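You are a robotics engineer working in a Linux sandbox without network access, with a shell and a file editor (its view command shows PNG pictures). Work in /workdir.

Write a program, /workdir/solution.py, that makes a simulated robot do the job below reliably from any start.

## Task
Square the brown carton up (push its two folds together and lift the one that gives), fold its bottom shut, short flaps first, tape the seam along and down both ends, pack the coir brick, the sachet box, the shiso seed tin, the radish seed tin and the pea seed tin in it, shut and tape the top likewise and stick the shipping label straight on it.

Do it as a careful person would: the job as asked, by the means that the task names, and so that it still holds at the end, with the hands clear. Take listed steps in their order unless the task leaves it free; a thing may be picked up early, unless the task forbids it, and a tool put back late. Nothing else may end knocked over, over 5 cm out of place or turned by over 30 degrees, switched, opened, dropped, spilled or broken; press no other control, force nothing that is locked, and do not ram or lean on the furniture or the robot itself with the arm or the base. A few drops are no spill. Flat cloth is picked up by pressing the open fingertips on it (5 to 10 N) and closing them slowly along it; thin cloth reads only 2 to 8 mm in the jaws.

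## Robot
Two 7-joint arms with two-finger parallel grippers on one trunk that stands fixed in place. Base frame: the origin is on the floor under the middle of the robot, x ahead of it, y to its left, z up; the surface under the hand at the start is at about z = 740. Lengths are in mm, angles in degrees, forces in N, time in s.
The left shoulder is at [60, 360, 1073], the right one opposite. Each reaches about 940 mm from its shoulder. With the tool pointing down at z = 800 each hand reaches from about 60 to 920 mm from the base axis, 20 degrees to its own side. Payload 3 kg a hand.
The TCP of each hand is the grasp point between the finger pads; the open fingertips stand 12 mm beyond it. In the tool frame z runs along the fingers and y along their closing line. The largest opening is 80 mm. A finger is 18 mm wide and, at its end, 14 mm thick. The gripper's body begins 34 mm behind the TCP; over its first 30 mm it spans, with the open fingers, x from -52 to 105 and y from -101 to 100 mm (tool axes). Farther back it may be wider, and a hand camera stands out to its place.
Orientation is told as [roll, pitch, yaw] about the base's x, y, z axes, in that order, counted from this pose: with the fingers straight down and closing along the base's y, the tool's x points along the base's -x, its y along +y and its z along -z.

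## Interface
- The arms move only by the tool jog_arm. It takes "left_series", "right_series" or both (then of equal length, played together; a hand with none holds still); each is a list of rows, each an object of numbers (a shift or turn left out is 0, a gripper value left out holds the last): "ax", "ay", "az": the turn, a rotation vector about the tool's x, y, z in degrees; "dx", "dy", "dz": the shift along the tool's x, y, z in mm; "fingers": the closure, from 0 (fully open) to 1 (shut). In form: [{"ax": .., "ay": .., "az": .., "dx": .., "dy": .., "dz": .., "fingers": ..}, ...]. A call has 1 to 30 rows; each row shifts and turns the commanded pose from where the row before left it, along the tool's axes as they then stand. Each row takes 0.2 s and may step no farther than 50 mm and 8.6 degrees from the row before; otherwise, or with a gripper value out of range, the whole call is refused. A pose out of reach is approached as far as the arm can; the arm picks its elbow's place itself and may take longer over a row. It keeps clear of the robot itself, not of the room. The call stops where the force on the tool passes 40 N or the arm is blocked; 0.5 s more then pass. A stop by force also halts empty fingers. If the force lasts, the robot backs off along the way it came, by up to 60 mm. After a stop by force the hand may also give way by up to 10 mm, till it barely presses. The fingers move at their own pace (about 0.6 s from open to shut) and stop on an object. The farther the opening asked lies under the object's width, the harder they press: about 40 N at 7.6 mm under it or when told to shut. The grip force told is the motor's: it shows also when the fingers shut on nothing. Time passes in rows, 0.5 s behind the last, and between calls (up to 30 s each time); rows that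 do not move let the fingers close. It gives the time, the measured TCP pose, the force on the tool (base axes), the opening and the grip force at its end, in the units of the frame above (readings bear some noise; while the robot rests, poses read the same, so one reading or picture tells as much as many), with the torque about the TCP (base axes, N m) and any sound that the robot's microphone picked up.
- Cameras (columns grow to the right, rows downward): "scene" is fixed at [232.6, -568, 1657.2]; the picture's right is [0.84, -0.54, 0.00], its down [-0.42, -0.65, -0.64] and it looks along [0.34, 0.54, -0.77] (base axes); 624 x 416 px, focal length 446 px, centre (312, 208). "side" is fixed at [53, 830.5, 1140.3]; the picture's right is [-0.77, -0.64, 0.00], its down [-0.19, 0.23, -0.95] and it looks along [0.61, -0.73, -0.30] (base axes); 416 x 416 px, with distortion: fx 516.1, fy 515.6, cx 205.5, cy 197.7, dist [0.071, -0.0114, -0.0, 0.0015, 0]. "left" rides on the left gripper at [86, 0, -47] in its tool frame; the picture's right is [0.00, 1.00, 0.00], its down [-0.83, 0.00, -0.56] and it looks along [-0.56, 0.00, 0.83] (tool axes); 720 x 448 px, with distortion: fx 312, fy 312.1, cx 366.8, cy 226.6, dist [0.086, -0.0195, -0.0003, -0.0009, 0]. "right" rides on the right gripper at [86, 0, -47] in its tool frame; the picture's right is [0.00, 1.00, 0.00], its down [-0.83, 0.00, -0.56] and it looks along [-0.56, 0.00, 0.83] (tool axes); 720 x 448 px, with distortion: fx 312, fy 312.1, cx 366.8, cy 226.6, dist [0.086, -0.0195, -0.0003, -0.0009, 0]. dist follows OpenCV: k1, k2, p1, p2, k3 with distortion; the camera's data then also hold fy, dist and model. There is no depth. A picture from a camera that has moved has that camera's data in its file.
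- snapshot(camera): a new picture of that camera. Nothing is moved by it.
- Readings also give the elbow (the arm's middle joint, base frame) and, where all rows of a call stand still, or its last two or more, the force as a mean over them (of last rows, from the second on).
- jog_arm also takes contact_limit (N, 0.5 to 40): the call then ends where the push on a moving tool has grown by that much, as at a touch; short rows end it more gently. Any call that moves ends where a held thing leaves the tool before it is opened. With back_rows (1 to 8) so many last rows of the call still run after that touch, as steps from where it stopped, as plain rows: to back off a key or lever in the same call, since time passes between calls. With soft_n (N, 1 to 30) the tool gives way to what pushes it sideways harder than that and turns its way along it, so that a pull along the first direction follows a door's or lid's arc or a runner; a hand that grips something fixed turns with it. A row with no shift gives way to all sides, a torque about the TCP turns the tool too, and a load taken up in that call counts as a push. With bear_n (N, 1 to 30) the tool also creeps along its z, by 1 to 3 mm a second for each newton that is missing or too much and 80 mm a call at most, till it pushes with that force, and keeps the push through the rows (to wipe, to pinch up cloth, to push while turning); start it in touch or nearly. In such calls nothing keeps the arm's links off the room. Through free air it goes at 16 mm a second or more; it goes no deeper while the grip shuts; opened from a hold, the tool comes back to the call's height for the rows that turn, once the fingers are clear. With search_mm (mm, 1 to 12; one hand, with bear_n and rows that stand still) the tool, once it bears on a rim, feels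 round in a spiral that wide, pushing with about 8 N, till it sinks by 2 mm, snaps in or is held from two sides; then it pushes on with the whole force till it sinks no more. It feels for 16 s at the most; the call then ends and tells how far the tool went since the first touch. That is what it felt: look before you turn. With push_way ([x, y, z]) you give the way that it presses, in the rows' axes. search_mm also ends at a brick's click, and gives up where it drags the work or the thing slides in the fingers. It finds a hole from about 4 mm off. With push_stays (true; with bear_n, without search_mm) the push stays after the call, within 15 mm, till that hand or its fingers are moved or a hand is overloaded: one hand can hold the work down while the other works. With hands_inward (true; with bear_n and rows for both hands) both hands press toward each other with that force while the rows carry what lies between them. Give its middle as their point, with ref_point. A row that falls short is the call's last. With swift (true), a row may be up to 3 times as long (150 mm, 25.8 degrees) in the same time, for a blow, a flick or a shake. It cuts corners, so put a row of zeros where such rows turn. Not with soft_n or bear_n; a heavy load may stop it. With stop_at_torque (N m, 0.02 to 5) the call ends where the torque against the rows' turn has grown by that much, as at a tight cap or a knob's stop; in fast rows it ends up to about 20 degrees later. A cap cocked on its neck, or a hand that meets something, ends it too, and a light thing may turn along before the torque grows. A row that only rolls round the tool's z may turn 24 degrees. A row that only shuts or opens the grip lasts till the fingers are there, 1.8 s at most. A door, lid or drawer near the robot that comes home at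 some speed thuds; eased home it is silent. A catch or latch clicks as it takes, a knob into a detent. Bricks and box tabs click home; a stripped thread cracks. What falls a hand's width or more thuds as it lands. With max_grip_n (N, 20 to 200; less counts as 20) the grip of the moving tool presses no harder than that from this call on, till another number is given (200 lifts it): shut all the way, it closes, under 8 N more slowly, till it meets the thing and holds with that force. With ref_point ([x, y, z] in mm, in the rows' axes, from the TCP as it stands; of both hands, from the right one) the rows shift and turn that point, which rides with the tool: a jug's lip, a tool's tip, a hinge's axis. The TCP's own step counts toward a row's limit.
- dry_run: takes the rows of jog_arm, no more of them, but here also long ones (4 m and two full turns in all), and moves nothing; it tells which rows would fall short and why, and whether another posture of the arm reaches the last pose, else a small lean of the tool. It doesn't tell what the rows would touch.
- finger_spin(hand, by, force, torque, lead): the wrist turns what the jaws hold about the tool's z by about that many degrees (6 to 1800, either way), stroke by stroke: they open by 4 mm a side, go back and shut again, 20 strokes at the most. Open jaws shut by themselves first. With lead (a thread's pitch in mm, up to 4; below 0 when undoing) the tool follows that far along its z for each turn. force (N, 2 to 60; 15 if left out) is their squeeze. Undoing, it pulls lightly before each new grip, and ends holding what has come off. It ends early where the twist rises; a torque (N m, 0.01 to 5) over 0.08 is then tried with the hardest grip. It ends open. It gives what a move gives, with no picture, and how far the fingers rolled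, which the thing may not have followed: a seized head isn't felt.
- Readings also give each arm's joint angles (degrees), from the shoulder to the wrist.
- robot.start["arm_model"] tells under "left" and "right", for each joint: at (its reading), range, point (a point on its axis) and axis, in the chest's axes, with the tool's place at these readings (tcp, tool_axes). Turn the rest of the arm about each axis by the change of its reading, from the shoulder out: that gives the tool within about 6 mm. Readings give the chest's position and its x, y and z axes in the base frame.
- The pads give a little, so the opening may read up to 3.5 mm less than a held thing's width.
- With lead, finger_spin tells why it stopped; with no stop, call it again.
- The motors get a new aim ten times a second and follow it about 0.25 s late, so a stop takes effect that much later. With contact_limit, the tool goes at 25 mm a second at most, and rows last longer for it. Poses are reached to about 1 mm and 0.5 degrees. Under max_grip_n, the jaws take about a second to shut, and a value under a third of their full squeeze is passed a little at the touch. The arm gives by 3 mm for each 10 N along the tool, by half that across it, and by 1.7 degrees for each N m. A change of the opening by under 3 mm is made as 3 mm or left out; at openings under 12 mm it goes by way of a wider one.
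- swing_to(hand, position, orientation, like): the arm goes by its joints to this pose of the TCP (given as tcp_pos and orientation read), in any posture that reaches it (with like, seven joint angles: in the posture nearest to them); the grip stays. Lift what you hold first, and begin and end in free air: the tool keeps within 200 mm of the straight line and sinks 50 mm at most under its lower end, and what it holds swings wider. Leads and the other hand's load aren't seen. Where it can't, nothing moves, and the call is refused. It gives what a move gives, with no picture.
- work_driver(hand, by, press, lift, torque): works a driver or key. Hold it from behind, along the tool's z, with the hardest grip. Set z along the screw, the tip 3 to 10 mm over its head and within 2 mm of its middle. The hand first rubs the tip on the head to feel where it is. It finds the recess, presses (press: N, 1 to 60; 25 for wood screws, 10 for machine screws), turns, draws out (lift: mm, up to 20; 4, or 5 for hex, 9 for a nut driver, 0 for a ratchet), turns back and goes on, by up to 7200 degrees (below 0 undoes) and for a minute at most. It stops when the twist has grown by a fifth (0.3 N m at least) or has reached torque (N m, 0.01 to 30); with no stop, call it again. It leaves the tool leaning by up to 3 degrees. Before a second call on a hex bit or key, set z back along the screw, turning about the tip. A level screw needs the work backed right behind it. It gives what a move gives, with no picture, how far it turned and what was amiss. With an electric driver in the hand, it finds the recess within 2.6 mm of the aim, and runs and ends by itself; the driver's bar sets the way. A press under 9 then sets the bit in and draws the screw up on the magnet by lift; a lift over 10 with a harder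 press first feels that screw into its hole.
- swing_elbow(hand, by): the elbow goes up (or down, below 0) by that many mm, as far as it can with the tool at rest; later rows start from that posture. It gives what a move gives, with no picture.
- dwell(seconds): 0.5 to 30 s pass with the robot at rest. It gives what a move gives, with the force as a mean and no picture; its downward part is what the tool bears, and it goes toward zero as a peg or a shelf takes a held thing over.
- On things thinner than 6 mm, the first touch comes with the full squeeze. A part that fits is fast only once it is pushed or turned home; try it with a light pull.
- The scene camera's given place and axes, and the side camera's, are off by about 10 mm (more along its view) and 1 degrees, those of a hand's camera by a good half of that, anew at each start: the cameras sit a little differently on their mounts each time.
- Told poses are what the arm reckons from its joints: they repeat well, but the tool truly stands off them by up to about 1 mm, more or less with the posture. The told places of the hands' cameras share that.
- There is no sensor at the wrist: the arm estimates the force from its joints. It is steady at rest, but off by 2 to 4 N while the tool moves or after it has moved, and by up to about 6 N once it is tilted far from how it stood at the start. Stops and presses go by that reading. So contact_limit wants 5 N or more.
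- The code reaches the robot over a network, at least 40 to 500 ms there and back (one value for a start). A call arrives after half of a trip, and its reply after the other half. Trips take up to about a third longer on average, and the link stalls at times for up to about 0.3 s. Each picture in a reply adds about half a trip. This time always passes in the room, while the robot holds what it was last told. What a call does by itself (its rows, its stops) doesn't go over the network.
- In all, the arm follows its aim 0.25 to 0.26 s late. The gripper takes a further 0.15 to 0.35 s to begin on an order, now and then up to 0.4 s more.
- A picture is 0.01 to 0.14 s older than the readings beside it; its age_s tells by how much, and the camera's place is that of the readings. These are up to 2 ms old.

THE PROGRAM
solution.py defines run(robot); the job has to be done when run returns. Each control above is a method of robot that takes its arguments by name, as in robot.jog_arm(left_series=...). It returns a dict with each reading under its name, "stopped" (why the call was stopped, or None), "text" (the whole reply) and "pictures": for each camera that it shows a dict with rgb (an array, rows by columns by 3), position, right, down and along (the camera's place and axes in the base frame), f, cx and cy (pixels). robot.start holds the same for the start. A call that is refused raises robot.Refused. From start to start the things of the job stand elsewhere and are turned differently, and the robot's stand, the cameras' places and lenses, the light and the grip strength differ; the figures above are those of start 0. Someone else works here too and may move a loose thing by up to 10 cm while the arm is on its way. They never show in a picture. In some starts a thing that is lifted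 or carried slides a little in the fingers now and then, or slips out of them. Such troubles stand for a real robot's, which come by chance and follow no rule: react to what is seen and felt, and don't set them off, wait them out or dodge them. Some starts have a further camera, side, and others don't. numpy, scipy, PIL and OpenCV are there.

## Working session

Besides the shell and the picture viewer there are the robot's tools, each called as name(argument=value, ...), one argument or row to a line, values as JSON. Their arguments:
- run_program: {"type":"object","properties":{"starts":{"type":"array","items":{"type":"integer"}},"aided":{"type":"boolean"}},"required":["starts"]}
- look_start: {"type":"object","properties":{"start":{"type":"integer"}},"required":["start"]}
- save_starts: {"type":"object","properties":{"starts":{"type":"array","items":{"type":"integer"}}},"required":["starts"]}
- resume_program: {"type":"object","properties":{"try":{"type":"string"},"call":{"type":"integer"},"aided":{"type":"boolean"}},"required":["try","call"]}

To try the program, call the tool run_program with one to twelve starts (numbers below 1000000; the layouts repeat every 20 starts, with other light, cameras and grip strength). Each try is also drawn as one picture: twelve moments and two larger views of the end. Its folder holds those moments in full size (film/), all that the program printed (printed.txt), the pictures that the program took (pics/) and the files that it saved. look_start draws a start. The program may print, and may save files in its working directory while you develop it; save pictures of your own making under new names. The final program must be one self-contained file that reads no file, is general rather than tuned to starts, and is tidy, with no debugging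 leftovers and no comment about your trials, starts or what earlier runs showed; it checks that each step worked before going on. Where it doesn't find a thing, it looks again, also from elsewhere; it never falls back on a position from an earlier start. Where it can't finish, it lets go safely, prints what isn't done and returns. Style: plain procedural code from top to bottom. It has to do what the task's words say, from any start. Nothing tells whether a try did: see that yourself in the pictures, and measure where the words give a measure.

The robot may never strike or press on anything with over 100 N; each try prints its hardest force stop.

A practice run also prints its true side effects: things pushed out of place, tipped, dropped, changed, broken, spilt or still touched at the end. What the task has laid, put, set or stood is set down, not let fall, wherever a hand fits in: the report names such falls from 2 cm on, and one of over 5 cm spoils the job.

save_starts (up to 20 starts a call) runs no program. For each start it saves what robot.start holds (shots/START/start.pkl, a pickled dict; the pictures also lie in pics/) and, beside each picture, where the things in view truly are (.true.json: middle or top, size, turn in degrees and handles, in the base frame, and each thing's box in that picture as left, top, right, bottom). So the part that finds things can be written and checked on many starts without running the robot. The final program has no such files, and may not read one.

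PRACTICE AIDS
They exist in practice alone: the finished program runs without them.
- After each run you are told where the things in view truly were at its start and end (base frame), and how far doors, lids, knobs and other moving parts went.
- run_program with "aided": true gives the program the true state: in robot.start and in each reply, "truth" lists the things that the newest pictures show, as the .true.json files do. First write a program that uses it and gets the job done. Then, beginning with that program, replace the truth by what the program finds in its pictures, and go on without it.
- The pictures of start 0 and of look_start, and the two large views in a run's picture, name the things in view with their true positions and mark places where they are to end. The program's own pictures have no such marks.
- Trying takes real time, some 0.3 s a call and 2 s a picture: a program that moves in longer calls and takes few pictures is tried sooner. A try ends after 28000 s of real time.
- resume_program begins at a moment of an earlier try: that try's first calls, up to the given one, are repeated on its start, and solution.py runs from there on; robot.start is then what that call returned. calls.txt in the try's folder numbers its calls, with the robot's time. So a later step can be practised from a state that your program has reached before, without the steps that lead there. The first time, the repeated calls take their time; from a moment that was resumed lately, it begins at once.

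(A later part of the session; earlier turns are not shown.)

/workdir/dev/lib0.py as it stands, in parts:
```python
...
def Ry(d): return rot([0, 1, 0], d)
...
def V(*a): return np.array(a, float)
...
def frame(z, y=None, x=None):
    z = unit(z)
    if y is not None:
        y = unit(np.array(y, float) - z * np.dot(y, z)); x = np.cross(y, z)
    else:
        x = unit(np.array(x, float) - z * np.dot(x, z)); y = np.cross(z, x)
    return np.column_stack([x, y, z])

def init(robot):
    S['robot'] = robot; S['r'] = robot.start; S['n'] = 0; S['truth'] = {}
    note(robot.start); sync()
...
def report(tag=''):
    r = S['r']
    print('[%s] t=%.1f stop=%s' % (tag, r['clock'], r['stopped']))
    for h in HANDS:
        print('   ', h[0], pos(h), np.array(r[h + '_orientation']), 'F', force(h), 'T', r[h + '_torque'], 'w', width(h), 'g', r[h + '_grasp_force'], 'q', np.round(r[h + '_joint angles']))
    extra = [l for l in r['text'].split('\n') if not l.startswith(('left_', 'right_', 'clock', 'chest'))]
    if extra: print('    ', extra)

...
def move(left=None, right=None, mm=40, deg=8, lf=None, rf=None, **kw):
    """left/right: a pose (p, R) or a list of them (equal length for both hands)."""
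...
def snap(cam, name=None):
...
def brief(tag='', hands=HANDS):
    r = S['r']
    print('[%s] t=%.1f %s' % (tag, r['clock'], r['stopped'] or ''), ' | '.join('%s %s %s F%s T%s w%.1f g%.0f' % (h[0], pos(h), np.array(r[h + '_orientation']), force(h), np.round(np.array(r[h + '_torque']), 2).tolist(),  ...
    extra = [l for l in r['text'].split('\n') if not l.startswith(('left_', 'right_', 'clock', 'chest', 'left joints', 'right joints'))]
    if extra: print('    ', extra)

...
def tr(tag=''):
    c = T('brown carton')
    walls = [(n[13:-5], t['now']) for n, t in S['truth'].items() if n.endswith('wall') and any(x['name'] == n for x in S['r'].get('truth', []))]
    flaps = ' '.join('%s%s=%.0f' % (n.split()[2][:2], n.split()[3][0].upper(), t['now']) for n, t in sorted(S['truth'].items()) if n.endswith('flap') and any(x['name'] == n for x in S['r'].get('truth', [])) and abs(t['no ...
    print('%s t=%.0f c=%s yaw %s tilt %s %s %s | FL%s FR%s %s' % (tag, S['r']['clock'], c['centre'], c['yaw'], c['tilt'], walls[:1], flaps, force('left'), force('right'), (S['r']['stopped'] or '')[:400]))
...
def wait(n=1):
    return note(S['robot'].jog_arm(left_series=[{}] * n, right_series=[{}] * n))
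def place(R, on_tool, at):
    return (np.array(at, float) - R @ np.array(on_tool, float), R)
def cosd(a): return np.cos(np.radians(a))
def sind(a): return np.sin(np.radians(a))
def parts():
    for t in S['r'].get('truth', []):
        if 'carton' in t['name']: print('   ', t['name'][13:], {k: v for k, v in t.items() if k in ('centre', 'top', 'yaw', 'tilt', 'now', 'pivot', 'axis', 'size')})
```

```bash
cd /workdir/dev; ls; cat lib0.py; cat sq0.py; cat e15.py; cat mk.sh last.sh mont.py
```

```text
e1.py
e10.py
e11.py
e12.py
e13.py
e14.py
e15.py
e2.py
e3.py
e4.py
e5.py
e6.py
e7.py
e8.py
e9.py
gun0.py
k1.py
kin.py
last.sh
lib0.py
mk.sh
mont.py
sq0.py
top.py
v1.py
v2.py
v3.py
vis.py
import numpy as np, cv2, pickle, json
from scipy.spatial.transform import Rotation as Rot
np.set_printoptions(precision=1, suppress=True, linewidth=200)
R0 = np.diag([-1., 1., -1.])
HANDS = ('left', 'right')
S = {}

def rot(axis, deg):
    a = np.array(axis, float)
    return Rot.from_rotvec(a / np.linalg.norm(a) * np.radians(deg)).as_matrix()
def Rx(d): return rot([1, 0, 0], d)
def Ry(d): return rot([0, 1, 0], d)
def Rz(d): return rot([0, 0, 1], d)
def V(*a): return np.array(a, float)
def unit(v): return np.array(v, float) / np.linalg.norm(v)
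def ori2R(o): return Rot.from_euler('xyz', o, degrees=True).as_matrix() @ R0
def R2ori(R): return Rot.from_matrix(R @ R0).as_euler('xyz', degrees=True)
def frame(z, y=None, x=None):
    z = unit(z)
    if y is not None:
        y = unit(np.array(y, float) - z * np.dot(y, z)); x = np.cross(y, z)
    else:
        x = unit(np.array(x, float) - z * np.dot(x, z)); y = np.cross(z, x)
    return np.column_stack([x, y, z])

def init(robot):
    S['robot'] = robot; S['r'] = robot.start; S['n'] = 0; S['truth'] = {}
    note(robot.start); sync()
def sync(*hs):
    for h in hs or HANDS: S['cmd', h] = (pos(h), ori(h))
def cmd(h): return S['cmd', h]
def note(r):
    if 'left_tcp_pos' in r: S['r'] = r
    for t in r.get('truth', []) or []:
        S['truth'][t['name']] = t
    return r
def pos(h): return np.array(S['r'][h + '_tcp_pos'], float)
def ori(h): return ori2R(S['r'][h + '_orientation'])
def force(h): return np.array(S['r'][h + '_force'], float)
def width(h): return S['r'][h + '_gripper_width']
def report(tag=''):
    r = S['r']
    print('[%s] t=%.1f stop=%s' % (tag, r['clock'], r['stopped']))
    for h in HANDS:
        print('   ', h[0], pos(h), np.array(r[h + '_orientation']), 'F', force(h), 'T', r[h + '_torque'], 'w', width(h), 'g', r[h + '_grasp_force'], 'q', np.round(r[h + '_joint angles']))
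    extra = [l for l in r['text'].split('\n') if not l.startswith(('left_', 'right_', 'clock', 'chest'))]
    if extra: print('    ', extra)

def steps_for(a, b, mm, deg):
    ang = np.degrees(np.linalg.norm(Rot.from_matrix(a[1].T @ b[1]).as_rotvec()))
    return max(1, int(np.ceil(max(np.linalg.norm(b[0] - a[0]) / mm, ang / deg))))
def between(a, b, t):
    return (a[0] + (b[0] - a[0]) * t, a[1] @ Rot.from_rotvec(Rot.from_matrix(a[1].T @ b[1]).as_rotvec() * t).as_matrix())
def row(a, b):
    d = a[1].T @ (b[0] - a[0]); w = np.degrees(Rot.from_matrix(a[1].T @ b[1]).as_rotvec())
    return dict(dx=float(d[0]), dy=float(d[1]), dz=float(d[2]), ax=float(w[0]), ay=float(w[1]), az=float(w[2]))

def move(left=None, right=None, mm=40, deg=8, lf=None, rf=None, **kw):
    """left/right: a pose (p, R) or a list of them (equal length for both hands)."""
    ways = {h: ([w] if isinstance(w, tuple) else w) for h, w in (('left', left), ('right', right)) if w is not None}
    cur = {h: cmd(h) for h in ways}
    rows = {h: [] for h in ways}
    for i in range(len(next(iter(ways.values())))):
        nxt = {h: (np.array(ways[h][i][0], float) if ways[h][i][0] is not None else cur[h][0], ways[h][i][1] if ways[h][i][1] is not None else cur[h][1]) for h in ways}
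        n = max(steps_for(cur[h], nxt[h], mm, deg) for h in ways)
        for h in ways:
            for k in range(n):
                rows[h].append(row(between(cur[h], nxt[h], k / n), between(cur[h], nxt[h], (k + 1) / n)))
        cur = nxt
    for h, f in (('left', lf), ('right', rf)):
        if f is not None and h in rows: rows[h][0]['fingers'] = f
    n = len(next(iter(rows.values())))
    for i in range(0, n, 30):
        r = note(S['robot'].jog_arm(**{h + '_series': rows[h][i:i + 30] for h in rows}, **kw))
        if r['stopped']: break
    if r['stopped']: sync()
    else:
        for h in ways: S['cmd', h] = cur[h]
    return r
def shift(left=None, right=None, **kw):
    return move(**{h: (cmd(h)[0] + d, None) for h, d in (('left', left), ('right', right)) if d is not None}, **kw)
def go(h, p=None, R=None, f=None, **kw):
    return move(**{h: (p, R), h[0] + 'f': f}, **kw)
def grip(left=None, right=None, **kw):
    a = {h + '_series': [dict(fingers=f)] for h, f in (('left', left), ('right', right)) if f is not None}
    return note(S['robot'].jog_arm(**a, **kw))
def snap(cam, name=None):
    r = note(S['robot'].snapshot(camera=cam))
    p = r['pictures'][cam]
    if cam in HANDS: p['tool'] = (pos(cam), ori(cam)); p['hand'] = cam; p['width'] = width(cam)
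    p['truth'] = r.get('truth')
    if name:
        cv2.imwrite(name + '.png', p['rgb'][:, :, ::-1])
        pickle.dump(p, open(name + '.pkl', 'wb'))
    return p
def cam_pose(cam_pos, target, up=None, x=None):
    """tool pose which puts the hand camera at cam_pos looking at target; 'x' is the rough way of the tool's x."""
    along = unit(np.array(target, float) - cam_pos)
    down = -np.array(x, float); down = unit(down - along * down.dot(along))
    right = np.cross(down, along)
    C = np.column_stack([right, down, along])
    Ct = np.column_stack([[0, 1, 0], unit([-0.827, 0, -0.562]), unit([-0.562, 0, 0.827])])
    R = C @ Ct.T
    return (np.array(cam_pos, float) - R @ V(86, 0, -47), R)

def truth(tag='', cam=None, name=None):
    if cam: snap(cam, name)
    out = []
    for t in S['r'].get('truth', []):
        n = t['name']
        if 'now' in t: out.append('%s=%.0f' % (n.replace('brown carton ', ''), t['now']))
        elif n in ('brown carton', 'red tape gun', 'shipping label') or 'tape' in n: out.append('%s %s yaw %s tilt %s' % (n, t.get('centre'), t.get('yaw'), t.get('tilt')))
    print('  TRUTH', tag, '; '.join(out))
def brief(tag='', hands=HANDS):
    r = S['r']
    print('[%s] t=%.1f %s' % (tag, r['clock'], r['stopped'] or ''), ' | '.join('%s %s %s F%s T%s w%.1f g%.0f' % (h[0], pos(h), np.array(r[h + '_orientation']), force(h), np.round(np.array(r[h + '_torque']), 2).tolist(), width(h), r[h + '_grasp_force']) for h in hands))
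    extra = [l for l in r['text'].split('\n') if not l.startswith(('left_', 'right_', 'clock', 'chest', 'left joints', 'right joints'))]
    if extra: print('    ', extra)

import builtins
_log = open('log.txt', 'w')
def print(*a, **k):
    builtins.print(*a, **k, file=_log); _log.flush()
def T(name):
    return S['truth'].get(name) or S['truth'].get('brown carton ' + name)
def tr(tag=''):
    c = T('brown carton')
    walls = [(n[13:-5], t['now']) for n, t in S['truth'].items() if n.endswith('wall') and any(x['name'] == n for x in S['r'].get('truth', []))]
    flaps = ' '.join('%s%s=%.0f' % (n.split()[2][:2], n.split()[3][0].upper(), t['now']) for n, t in sorted(S['truth'].items()) if n.endswith('flap') and any(x['name'] == n for x in S['r'].get('truth', [])) and abs(t['now']) > 1)
    print('%s t=%.0f c=%s yaw %s tilt %s %s %s | FL%s FR%s %s' % (tag, S['r']['clock'], c['centre'], c['yaw'], c['tilt'], walls[:1], flaps, force('left'), force('right'), (S['r']['stopped'] or '')[:400]))
def gun_rel():
    g = T('red tape gun')
    print('  gun', g['centre'], g['yaw'], g['tilt'], 'in tool', ori('right').T @ (np.array(g['centre']) - pos('right')), {k: v for k, v in g.items() if k not in ('name', 'centre', 'size', 'yaw', 'tilt', 'box', 'foot_top_z')})
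def names():
    print([t['name'] for t in S['r'].get('truth', []) if 'carton' not in t['name']])
def wait(n=1):
    return note(S['robot'].jog_arm(left_series=[{}] * n, right_series=[{}] * n))
def place(R, on_tool, at):
    return (np.array(at, float) - R @ np.array(on_tool, float), R)
def cosd(a): return np.cos(np.radians(a))
def sind(a): return np.sin(np.radians(a))
def parts():
    for t in S['r'].get('truth', []):
        if 'carton' in t['name']: print('   ', t['name'][13:], {k: v for k, v in t.items() if k in ('centre', 'top', 'yaw', 'tilt', 'now', 'pivot', 'axis', 'size')})
def frames():
    global C, o, W
    c = T('brown carton')
    C = Rz(c['yaw'] + 90); o = V(c['centre'][0], c['centre'][1], 740)
    W = lambda x, y, z: o + C @ V(x, y, z)
def folds(phi, psi, by, bz, tl, tr_, sq):
    e = 3 * sind((phi + psi) / 2) - 1
    A = W(0, by + 220 * cosd(phi) + e - sq, bz + 220 * sind(phi))
    D = W(0, by - 150 * cosd(psi) - e + sq, bz + 150 * sind(psi))
    return place(C @ Rx(tl) @ Rz(-90) @ R0, V(-9, 0, 5), A), place(C @ Rx(tr_) @ Rz(90) @ R0, V(-9, 0, 5), D)
def opening(th):
    phi = np.interp(th, [2, 12, 25, 45, 135], [2, 11, 20, 30, 85]); psi = th - phi + np.interp(th, [2, 12], [0, 0])
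    by = -110 + np.interp(th, [20, 60], [0, 125])
    bz = np.interp(th, [2, 12, 25], [8, 8, 16])
    sq = np.interp(th, [0, 6, 12, 20, 30, 45], [11, 11, 7, 4, 3, 2])
    return folds(phi, psi, by, bz, min(np.interp(th, [20, 70], [0, 12]), 44 - psi), max(-3, phi - 44), sq)
def both(poses, **kw):
    return move(left=[p[0] for p in poses], right=[p[1] for p in poses], **kw)
def run(robot):
    init(robot); frames()
    both([folds(0.5, 0.5, -110, 150, 0, -3, -8)], lf=0.4, rf=0.4)
    both([folds(0.5, 0.5, -110, 8, 0, -3, -8)], mm=25)
    snap('scene')
    both([folds(0.5, 0.5, -110, 8, 0, -3, 11)], mm=3); tr('pushed')
    last = 2
    for th in (6, 12, 20, 30, 45, 60, 75, 90, 105, 120, 135):
        a = np.linspace(last, th, 4)[1:]; last = th
        both([opening(t) for t in a], mm=8); tr('th %d' % th)
        if th in (90, 135): snap('side', 'side%d' % th); snap('scene')
    report()
    for phi, psi, bz in ((84, 40, 14), (82, 30, 12), (80, 20, 9), (78, 10, 6)):
        both([folds(phi, psi, 15, bz, min(15, 44 - psi), phi - 45, 0)], mm=6); tr('back %d' % (phi + psi))
    snap('side', 'side2'); snap('scene')
    shift(left=C @ V(0, 30, 10), mm=5); tr('left away')
    shift(left=C @ V(0, 60, 60), right=C @ V(0, -10, 10)); shift(right=C @ V(0, -100, 150)); tr('free')
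    move(right=cam_pose(W(-280, -260, 200), W(0, -60, 100), x=[0, 0, 1])); snap('right', 'r0'); tr(); parts()
#!/bin/bash
cd /workdir/dev; cat "$@" > /workdir/solution.py; python3 -m py_compile /workdir/solution.py && echo ok
#!/bin/bash
ls -d /workdir/runs/* | tail -${1:-1} | head -1
#!/usr/bin/env python3
import sys,cv2,numpy as np,glob,os
# usage: mont.py cols scale [r] files...
cols=int(sys.argv[1]); sc=float(sys.argv[2]); fs=sys.argv[3:]
rot=False
if fs[0]=='r': rot=True; fs=fs[1:]
ims=[]
for f in fs:
    im=cv2.imread(f)
    if im is None: print('missing',f); continue
    if rot and im.shape[1]==720: im=im[::-1,::-1].copy()
    im=cv2.resize(im,None,fx=sc,fy=sc,interpolation=cv2.INTER_CUBIC if sc>1 else cv2.INTER_AREA)
    cv2.putText(im,os.path.basename(f)[:-4],(4,14),0,0.5,(0,255,255),1)
    ims.append(im)
H=max(i.shape[0] for i in ims); W=max(i.shape[1] for i in ims)
ims=[cv2.copyMakeBorder(i,0,H-i.shape[0],0,W-i.shape[1],0) for i in ims]
while len(ims)%cols: ims.append(np.zeros_like(ims[0]))
cv2.imwrite('/tmp/m.png',np.vstack([np.hstack(ims[i:i+cols]) for i in range(0,len(ims),cols)]))
```

```bash
cd /workdir/dev; cat gun0.py e7.py kin.py k1.py; ls /workdir/runs; cat /workdir/runs/020_start16/calls.txt; cat /workdir/runs/020_start16/log.txt
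```

```text
GX, LEAN = -62, 26
GRIP_R = Ry(-LEAN) @ Rz(180) @ R0     # tool axes in the gun's frame
GRIP_P = V(GX, -18, 0)
ROLLER = V(141, -50, 0)
Gv = np.column_stack([V(0, 0, -1), V(1, 0, 0), V(0, -1, 0)])
def gun_pose(roller, lean):
    G = Ry(-lean) @ Gv
    return (roller + G @ (GRIP_P - ROLLER), G @ GRIP_R)
def roller_now():
    G = ori('right') @ GRIP_R.T
    return pos('right') + G @ (ROLLER - GRIP_P)
def gb(tag):
    r = S['r']
    extra = [l for l in r['text'].split('\n') if not l.startswith(('left_', 'right_', 'clock', 'chest', 'left joints', 'right joints'))]
    g = T('red tape gun')
    print(tag, 't=%.0f' % r['clock'], 'roller', roller_now(), 'F', force('right'), 'T', np.round(r['right_torque'], 2).tolist(), 'gun', g and ori('right').T @ (np.array(g['centre']) - pos('right')), r['stopped'] or '', extra or '')
GX, LEAN = -62, 26
GRIP_R = Ry(-LEAN) @ Rz(180) @ R0     # tool axes in the gun's frame
GRIP_P = V(GX, -18, 0)
ROLLER = V(141, -50, 0)
Gv = np.column_stack([V(0, 0, -1), V(1, 0, 0), V(0, -1, 0)])
def gun_pose(roller, lean):
    G = Ry(-lean) @ Gv
    return (roller + G @ (GRIP_P - ROLLER), G @ GRIP_R)
def run(robot):
    init(robot)
    G = Rz(10); g = V(605, -250, 769)
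    h = g + G @ GRIP_P
    go('right', h + V(0, 0, 160), G @ Rz(90) @ R0, f=0.4)
    go('right', h + V(0, 0, 120), G @ GRIP_R); report()
    go('right', h + V(0, 0, 20), mm=20); brief('at', ['right'])
    go('right', h, mm=5, contact_limit=6); brief('at', ['right'])
    grip(right=1); wait(2); brief('grip', ['right']); snap('right', 'g0'); gun_rel()
    go('right', h + V(0, 0, 30), mm=10); wait(3); brief('lift', ['right']); gun_rel()
    go('right', h + V(-60, 0, 250), mm=25); wait(3); brief('lift', ['right']); gun_rel(); snap('right', 'g1')
    move(right=gun_pose(V(620, -60, 830), 0), left=cam_pose(V(560, 200, 960), V(600, -60, 830), x=[0, 0, 1]), mm=30, deg=6); wait(3); report('upright'); gun_rel()
    snap('left', 'g2'); snap('right', 'g3'); snap('scene', 'g4'); gun_rel()
import numpy as np, pickle
from scipy.spatial.transform import Rotation as Rot
from scipy.optimize import least_squares
np.set_printoptions(precision=0, suppress=True, linewidth=200)
_s = pickle.load(open('/workdir/shots/0/start.pkl', 'rb'))
M = _s['arm_model']; CH = np.array([0, 0, 1073.])
exec(open('/workdir/dev/lib0.py').read().split('def init')[0])
np.set_printoptions(precision=0)
def cosd(a): return np.cos(np.radians(a))
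def sind(a): return np.sin(np.radians(a))
def place(R, on_tool, at): return (np.array(at, float) - R @ np.array(on_tool, float), R)
def fk(h, q, joints=False):
    m = M[h]; R = np.eye(3); t = np.zeros(3); pts = []; axes = []
    for i in range(7):
        a = np.array(m['axis'][i]); p = np.array(m['point'][i]); a = a / np.linalg.norm(a)
        pts.append(R @ p + t + CH); axes.append(R @ a)
        Ri = Rot.from_rotvec(a * np.radians(q[i] - m['at'][i])).as_matrix()
        t = t + R @ (p - Ri @ p); R = R @ Ri
    out = (R @ np.array(m['tcp']) + t + CH, R @ np.array(m['tool_axes']).T)
    return (out, pts, axes) if joints else out
RNG = np.array(M['left']['range']); MID = np.array([0, 0, 0, 110, 0, 60, -45.])
def ik(h, pose, q0, pull=0.02, it=60):
    q = np.array(q0, float)
    for k in range(it):
        (p, R), pts, axes = fk(h, q, True)
        e = np.concatenate([(pose[0] - p) / 300, Rot.from_matrix(pose[1] @ R.T).as_rotvec()])
        J = np.array([np.concatenate([np.cross(a, p - c) / 300, a]) for a, c in zip(axes, pts)]).T
        Jp = J.T @ np.linalg.inv(J @ J.T + 1e-4 * np.eye(6))
        u = (q - RNG.mean(1)) / (RNG[:, 1] - RNG[:, 0]) * 2
        g = -pull * (np.radians(q - MID) * np.array([.3, .3, 1, 0, .1, 0, 0]) + 20 * u ** 9) * (k < it - 8)
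        dq = Jp @ e + (np.eye(7) - Jp @ J) @ g
        q = np.clip(q + np.degrees(np.clip(dq, -.3, .3)), RNG[:, 0], RNG[:, 1])
    p, R = fk(h, q)
    return q, np.linalg.norm(p - pose[0]) + 5 * np.degrees(np.linalg.norm(Rot.from_matrix(pose[1] @ R.T).as_rotvec()))
def between(a, b, t):
    return (a[0] + (b[0] - a[0]) * t, a[1] @ Rot.from_rotvec(Rot.from_matrix(a[1].T @ b[1]).as_rotvec() * t).as_matrix())
def track(h, poses, q0=None, show=True, tag=''):
    q = np.array(M['left']['at']) if q0 is None else q0
    cur = fk(h, q); out = []
    for pose in poses:
        ang = np.degrees(np.linalg.norm(Rot.from_matrix(cur[1].T @ pose[1]).as_rotvec()))
        n = max(1, int(max(ang / 15, np.linalg.norm(pose[0] - cur[0]) / 80)))
        for k in range(1, n + 1): q, e = ik(h, between(cur, pose, k / n), q, it=14 if k < n else 30)
        cur = pose; out.append((q, e))
        if show:
            pts = fk(h, q, True)[1]
            print(tag, h[0], q, 'err %.0f' % e, 'margin %.0f' % np.minimum(q - RNG[:, 0], RNG[:, 1] - q).min(), 'elbow', pts[3], 'wrist', pts[4])
    return out
from kin import *
def clamp(h, c, roll, tilt):
    s = 1 if h == 'left' else -1
    R = Ry(roll) @ frame(V(0, -s * cosd(tilt), -sind(tilt)), x=V(0, 0, -1))   # camera down at roll 0
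    return (c + V(0, s * 90, 0), R)
for c in (V(420, 0, 865), V(620, 100, 865), V(500, -100, 865)):
    print(c)
    for h in HANDS:
        s = 1 if h == 'left' else -1
        pre = [(c + V(0, s * 200, 150), Rz(-s * 90) @ R0), clamp(h, c, 0, 30)]
        q = track(h, pre)[-1][0]
        track(h, [clamp(h, c, r, 10) for r in (-45, -90, -135, -180)], q, tag='neg')
        track(h, [clamp(h, c, r, 10) for r in (45, 90, 135, 180)], q, tag='pos')
002_start16
003_start12
004_start12
005_start12
006_start12
007_start12
008_start12
009_start16
010_start16
011_start16
012_start16
013_start16
014_start16
015_start16
015_start3
016_start16
017_start16
018_start16
019_start16
020_start16
1 3.1 s jog_arm
2 5.2 s jog_arm
3 5.5 s snapshot
4 7.9 s jog_arm
5 9.6 s jog_arm
6 11.1 s jog_arm
7 13.2 s jog_arm
8 15.4 s jog_arm
9 18.0 s jog_arm
10 20.7 s jog_arm
11 22.7 s jog_arm
12 24.9 s jog_arm
13 25.2 s snapshot
14 25.7 s snapshot
15 28.0 s jog_arm
16 30.1 s jog_arm
17 32.3 s jog_arm
18 32.6 s snapshot
19 33.1 s snapshot
20 35.3 s jog_arm
21 37.2 s jog_arm
22 39.0 s jog_arm
23 40.9 s jog_arm
24 41.4 s snapshot
25 42.0 s snapshot
26 44.4 s jog_arm
27 45.8 s jog_arm
28 47.8 s jog_arm
29 54.7 s jog_arm
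30 55.0 s snapshot
pushed t=8 c=[561.0, 105.0, 742.0] yaw -90.0 tilt 0 [('back', 178.0)]  | FL[ 1.4 26.1  2.2] FR[ -0.6 -26.4   4.9] 
th 6 t=10 c=[560.0, 104.0, 751.0] yaw -90.0 tilt 5 [('back', 173.8)]  | FL[ 0.5 26.   0.2] FR[ -0.5 -25.9   1.6] 
th 12 t=11 c=[560.0, 103.0, 762.0] yaw -90.0 tilt 11 [('back', 167.9)]  | FL[ 1.8 16.7  1.4] FR[ -0.3 -17.9  -2. ] 
th 20 t=13 c=[560.0, 100.0, 775.0] yaw -90.0 tilt 17 [('back', 156.3)]  | FL[0.7 8.8 0.3] FR[ 0.9 -9.2 -2.3] 
th 30 t=15 c=[560.0, 128.0, 788.0] yaw -90.0 tilt 24 [('back', 145.7)]  | FL[1.4 2.2 0.4] FR[-0.1 -5.5 -0.8] 
th 45 t=18 c=[560.0, 169.0, 803.0] yaw -90.0 tilt 30 [('back', 133.2)]  | FL[0.2 1.5 0.9] FR[-0.5 -4.2 -0.5] 
th 60 t=21 c=[560.0, 206.0, 817.0] yaw -90.0 tilt 40 [('back', 117.3)]  | FL[0.9 1.8 1.3] FR[ 0.  -2.5 -1.8] 
th 75 t=23 c=[559.0, 194.0, 830.0] yaw -90.0 tilt 49 [('back', 102.6)]  | FL[ 0.9  1.8 -0.4] FR[ 0.1 -1.9 -0.7] 
th 90 t=25 c=[559.0, 180.0, 841.0] yaw -91.0 tilt 58 [('back', 87.5)]  | FL[0.5 2.3 1.2] FR[ 0.2 -2.  -0.8] 
th 105 t=28 c=[559.0, 164.0, 849.0] yaw -91.0 tilt 67 [('back', 72.3)]  | FL[ 1.   2.5 -0.3] FR[-1.1 -1.4 -0.9] 
th 120 t=30 c=[560.0, 147.0, 855.0] yaw -90.0 tilt 76 [('back', 56.9)]  | FL[0.9 1.9 1.6] FR[ 0.  -1.9 -0.7] 
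th 135 t=32 c=[561.0, 132.0, 862.0] yaw -91.0 tilt 85 [('back', 45.0)]  | FL[0.3 9.2 8.6] FR[-0.2 -7.8 -5.8] 
[] t=32.3 stop=None
    l [561.2 151.  982.9] [  0.   -6.2 -89.9] F [0.3 9.2 8.6] T [0.03, 0.2, -0.03] w 48.1 g 0.6 q [  9.   4.  12. 128.   7.  46. -73.]
    r [560.9   9.3 865.6] [  0.  -40.8  89.9] F [-0.2 -7.8 -5.8] T [-0.11, -0.04, 0.01] w 47.8 g 0.1 q [ -14.   38.   50.  123.   37.   15. -101.]
     ["left joints allow a turn about the tool's z of: [130.0, -190.0]", "right joints allow a turn about the tool's z of: [240.0, -180.0]"]
back 124 t=35 c=[560.0, 135.0, 855.0] yaw -94.0 tilt 85 [('back', 54.5)]  | FL[ 0.  -0.2  0.9] FR[-0.8 -0.5  1.8] 
back 112 t=37 c=[559.0, 156.0, 853.0] yaw 89.0 tilt 90 [('back', 89.7)]  | FL[ 0.9 -0.2  3.9] FR[-0.8  0.1  2.8] 
back 100 t=39 c=[559.0, 159.0, 853.0] yaw -90.0 tilt 89 [('back', 91.4)]  | FL[-0.5 -0.4 12.3] FR[ 0.6 -0.4  1.8] 
back 88 t=41 c=[559.0, 163.0, 853.0] yaw -91.0 tilt 87 [('back', 93.2)]  | FL[-2.9 -0.5 20.2] FR[-0.9  0.7  1.3] 
left away t=44 c=[559.0, 175.0, 852.0] yaw -90.0 tilt 80 [('back', 99.6)]  | FL[1.4 0.2 1.3] FR[-0.9  0.7  1.3] 
free t=48 c=[559.0, 175.0, 852.0] yaw -90.0 tilt 80 [('back', 99.6)]  | FL[ 1.7 -0.9 -0.2] FR[0.7 0.  0.5] 
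 t=55 c=[559.0, 175.0, 852.0] yaw -90.0 tilt 80 [('back', 99.6)]  | FL[ 1.1 -0.6  0.5] FR[-1.1  1.5  1.6] 
     {'centre': [559.0, 175.0, 852.0], 'size': [220.0, 101.0, 4.0], 'yaw': -90.0, 'tilt': 80}
    inside {'top': [514.0, 99.0, 864.0], 'size': [208.0, 138.0], 'yaw': -90.0}
    left wall {'centre': [559.0, 116.0, 962.0], 'axis': [-1.0, 0.0, 0.0], 'pivot': [559.0, 41.0, 961.0], 'now': 80.4}
    back bottom flap {'centre': [470.0, 21.0, 852.0], 'axis': [0.0, -0.17, -0.99], 'pivot': [508.0, 21.0, 852.0], 'now': 0.0}
    left top flap {'centre': [644.0, 116.0, 962.0], 'axis': [0.0, 1.0, 0.0], 'pivot': [606.0, 116.0, 962.0], 'now': 0.0}
    left bottom flap {'centre': [474.0, 116.0, 962.0], 'axis': [0.0, -1.0, 0.0], 'pivot': [512.0, 116.0, 962.0], 'now': 0.0}
    front top flap {'centre': [648.0, 175.0, 852.0], 'axis': [0.0, -0.17, -0.99], 'pivot': [610.0, 175.0, 852.0], 'now': 0.0}
    front bottom flap {'centre': [470.0, 175.0, 852.0], 'axis': [0.0, 0.17, 0.99], 'pivot': [508.0, 175.0, 852.0], 'now': 0.1}
    back wall {'centre': [559.0, 21.0, 852.0], 'axis': [-1.0, 0.0, 0.0], 'pivot': [559.0, 5.0, 744.0], 'now': 99.6}
    right bottom flap {'centre': [474.0, 80.0, 742.0], 'axis': [0.0, 1.0, 0.0], 'pivot': [512.0, 80.0, 742.0], 'now': 0.1}
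```

View /workdir/runs/020_start16/film.png

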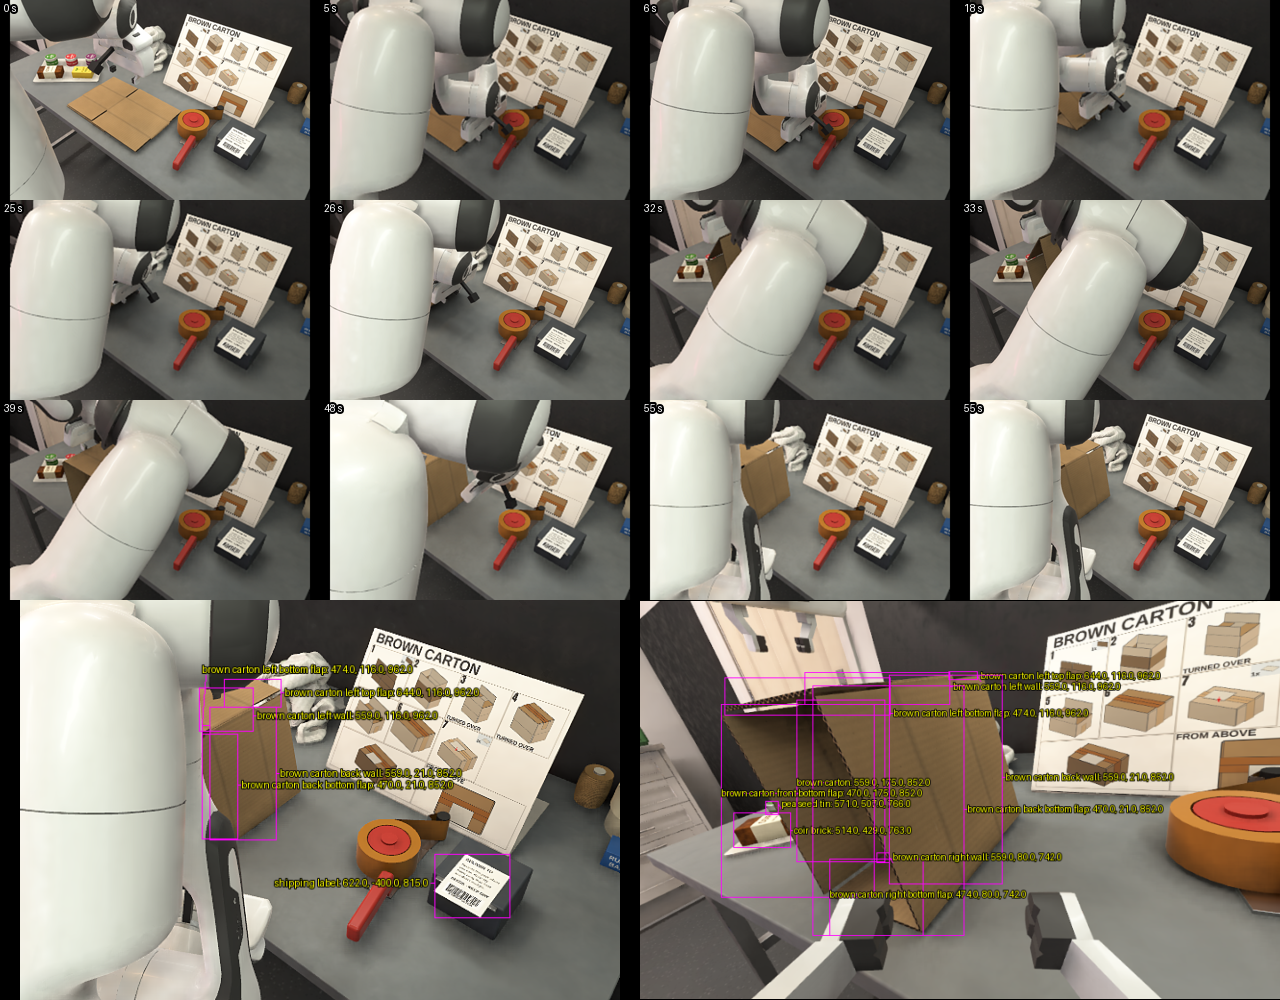

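View /workdir/start0/pics/000_scene.png

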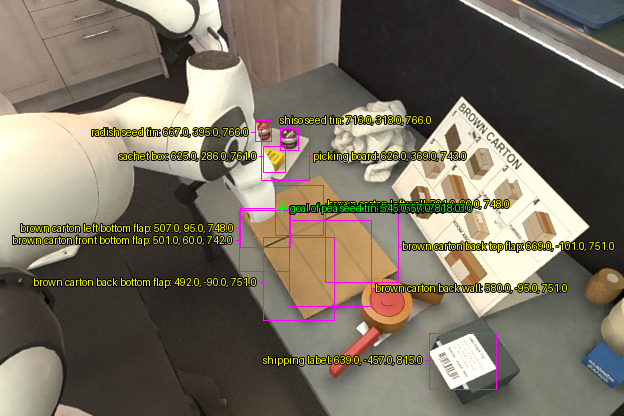

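```bash
cd /workdir/dev; cat > cl0.py <<'E'
def clampR(h, roll, tilt=0):
    s = 1 if h == 'left' else -1
    return Ry(roll) @ frame(V(0, -s * cosd(tilt), -sind(tilt)), x=V(0, 0, -1))
def clamp(c, roll, gap, tilt=0, C=np.eye(3)):
    """both hands' poses with fingertips gap mm outside the long walls."""
    return [place(C @ clampR(h, roll, tilt), V(0, 0, 12), c + C @ V(0, s * (78.5 + gap), 0)) for h, s in (('left', 1), ('right', -1))]
def both(poses, **kw):
    return move(left=[p[0] for p in poses], right=[p[1] for p in poses], **kw)
E
cat > e16.py <<'E'
def run(robot):
    init(robot); snap('scene'); tr('start'); report()
    c = V(559, 103, 900)
    both([clamp(c + V(0, 0, 60), 90, 50)], lf=0.2, rf=0.2); report('pre')
    both([clamp(c, 90, 20)]); snap('side', 's0'); tr('near')
    both([clamp(c, 90, -2.5)], mm=4); wait(3); tr('clamped'); brief()
    both([clamp(c + V(0, 0, 80), 90, -2.5)], mm=15); wait(3); tr('lifted'); snap('side', 's1')
    c2 = V(559 + 45, 90, 865)
    both([clamp(c + V(0, 0, 80) + (c2 - c - V(0, 0, 40)) * t, 90 + 90 * t, -2.5) for t in np.linspace(0, 1, 7)[1:]], mm=15, deg=5); wait(3); tr('tipped'); snap('side', 's2'); report(); parts()
    both([clamp(c2 + V(0, 0, 10), 180, -2.5)], mm=10); tr('low')
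    both([clamp(c2 + V(0, 0, 0), 180, -2.5)], mm=3); wait(3); tr('down')
    both([clamp(c2, 180, 30)], mm=5); tr('open'); snap('side', 's3'); snap('left', 'l3'); parts()
E
./mk.sh lib0.py cl0.py e16.py
```

```text
ok
```

resume_program(
  try="020_start16",
  call=28,
  aided=true,
)

```text
start 16: the program ran to its end; ended at 78 s after 18 calls; force stops 0; side effects: none; picture: runs/021_start16/film.png
truly, at the start (base frame, mm): brown carton middle [560.0, 105.0, 742.0], turned -90.0 degrees; coir brick middle [514.0, 429.0, 763.0], turned 44.0 degrees; brown carton inside top [515.0, 105.0, 818.0], turned -90.0 degrees; sachet box middle [606.0, 323.0, 761.0], turned 37.0 degrees; shiso seed tin middle [691.0, 368.0, 766.0], turned 33.0 degrees; radish seed tin middle [631.0, 438.0, 766.0], turned 43.0 degrees; pea seed tin middle [571.0, 507.0, 766.0], turned 53.0 degrees; shipping label middle [622.0, -400.0, 815.0], turned -90.0 degrees; brown carton back bottom flap middle [471.0, -45.0, 751.0], turned to 0.0 degrees (shut 90.0, open 0.0); brown carton right bottom flap middle [475.0, -80.0, 744.0], turned to -0.0 degrees (shut 90.0, open 0.0); brown carton back wall middle [560.0, -45.0, 751.0], turned to 178.0 degrees (shut 90.0, open 0.0); brown carton right wall middle [560.0, -80.0, 744.0], turned to 2.0 degrees (shut 90.0, open 0.0); picking board middle [595.0, 406.0, 743.0], turned 41.0 degrees; brown carton back top flap middle [649.0, -45.0, 751.0], turned to 0.0 degrees (shut 90.0, open 0.0); brown carton right top flap middle [645.0, -80.0, 744.0], turned to -0.0 degrees (shut 90.0, open 0.0); brown carton front bottom flap middle [471.0, 105.0, 742.0], turned to 0.0 degrees (shut 90.0, open 0.0)
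truly, at the end (base frame, mm): brown carton middle [556.0, 168.0, 866.0], turned -180.0 degrees; coir brick middle [514.0, 429.0, 763.0], turned 44.0 degrees; sachet box middle [606.0, 323.0, 761.0], turned 37.0 degrees; shiso seed tin middle [691.0, 368.0, 766.0], turned 33.0 degrees; radish seed tin middle [631.0, 438.0, 766.0], turned 43.0 degrees; pea seed tin middle [571.0, 507.0, 766.0], turned 53.0 degrees; shipping label middle [622.0, -400.0, 815.0], turned -90.0 degrees; brown carton back wall middle [556.0, 14.0, 866.0], turned to 90.2 degrees (shut 90.0, open 0.0); brown carton front top flap middle [556.0, 168.0, 778.0], turned to 0.0 degrees (shut 90.0, open 0.0); brown carton back top flap middle [556.0, 14.0, 778.0], turned to 0.0 degrees (shut 90.0, open 0.0); brown carton back bottom flap middle [556.0, 14.0, 955.0], turned to 0.0 degrees (shut 90.0, open 0.0); brown carton front bottom flap middle [556.0, 168.0, 955.0], turned to 0.1 degrees (shut 90.0, open 0.0); brown carton left wall middle [668.0, 91.0, 866.0], turned to 89.8 degrees (shut 90.0, open 0.0); brown carton left top flap middle [668.0, 91.0, 782.0], turned to 0.0 degrees (shut 90.0, open 0.0); brown carton left bottom flap middle [668.0, 91.0, 951.0], turned to 0.0 degrees (shut 90.0, open 0.0); brown carton right wall middle [444.0, 90.0, 866.0], turned to 89.8 degrees (shut 90.0, open 0.0)
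truly, parts that move: brown carton back bottom flap turns from 90 (shut) to 0 (open) degrees: 0 at the start, 0 to 0 on the way, 0 at the end; brown carton right bottom flap turns from 90 (shut) to 0 (open) degrees: -0 at the start, -0 to 0.1 on the way, 0.1 at the end; brown carton back wall turns from 90 (shut) to 0 (open) degrees: 178 at the start, 45 to 178 on the way, 90.2 at the end; brown carton right wall turns from 90 (shut) to 0 (open) degrees: 2 at the start, 2 to 135 on the way, 89.8 at the end; brown carton back top flap turns from 90 (shut) to 0 (open) degrees: 0 at the start, 0 to 0.1 on the way, 0 at the end; brown carton right top flap turns from 90 (shut) to 0 (open) degrees: -0 at the start, -0 to 0.1 on the way, 0.1 at the end; brown carton front bottom flap turns from 90 (shut) to 0 (open) degrees: 0 at the start, 0 to 0.1 on the way, 0.1 at the end; brown carton left wall turns from 90 (shut) to 0 (open) degrees: 2 at the start, 2 to 135 on the way, 89.8 at the end
```

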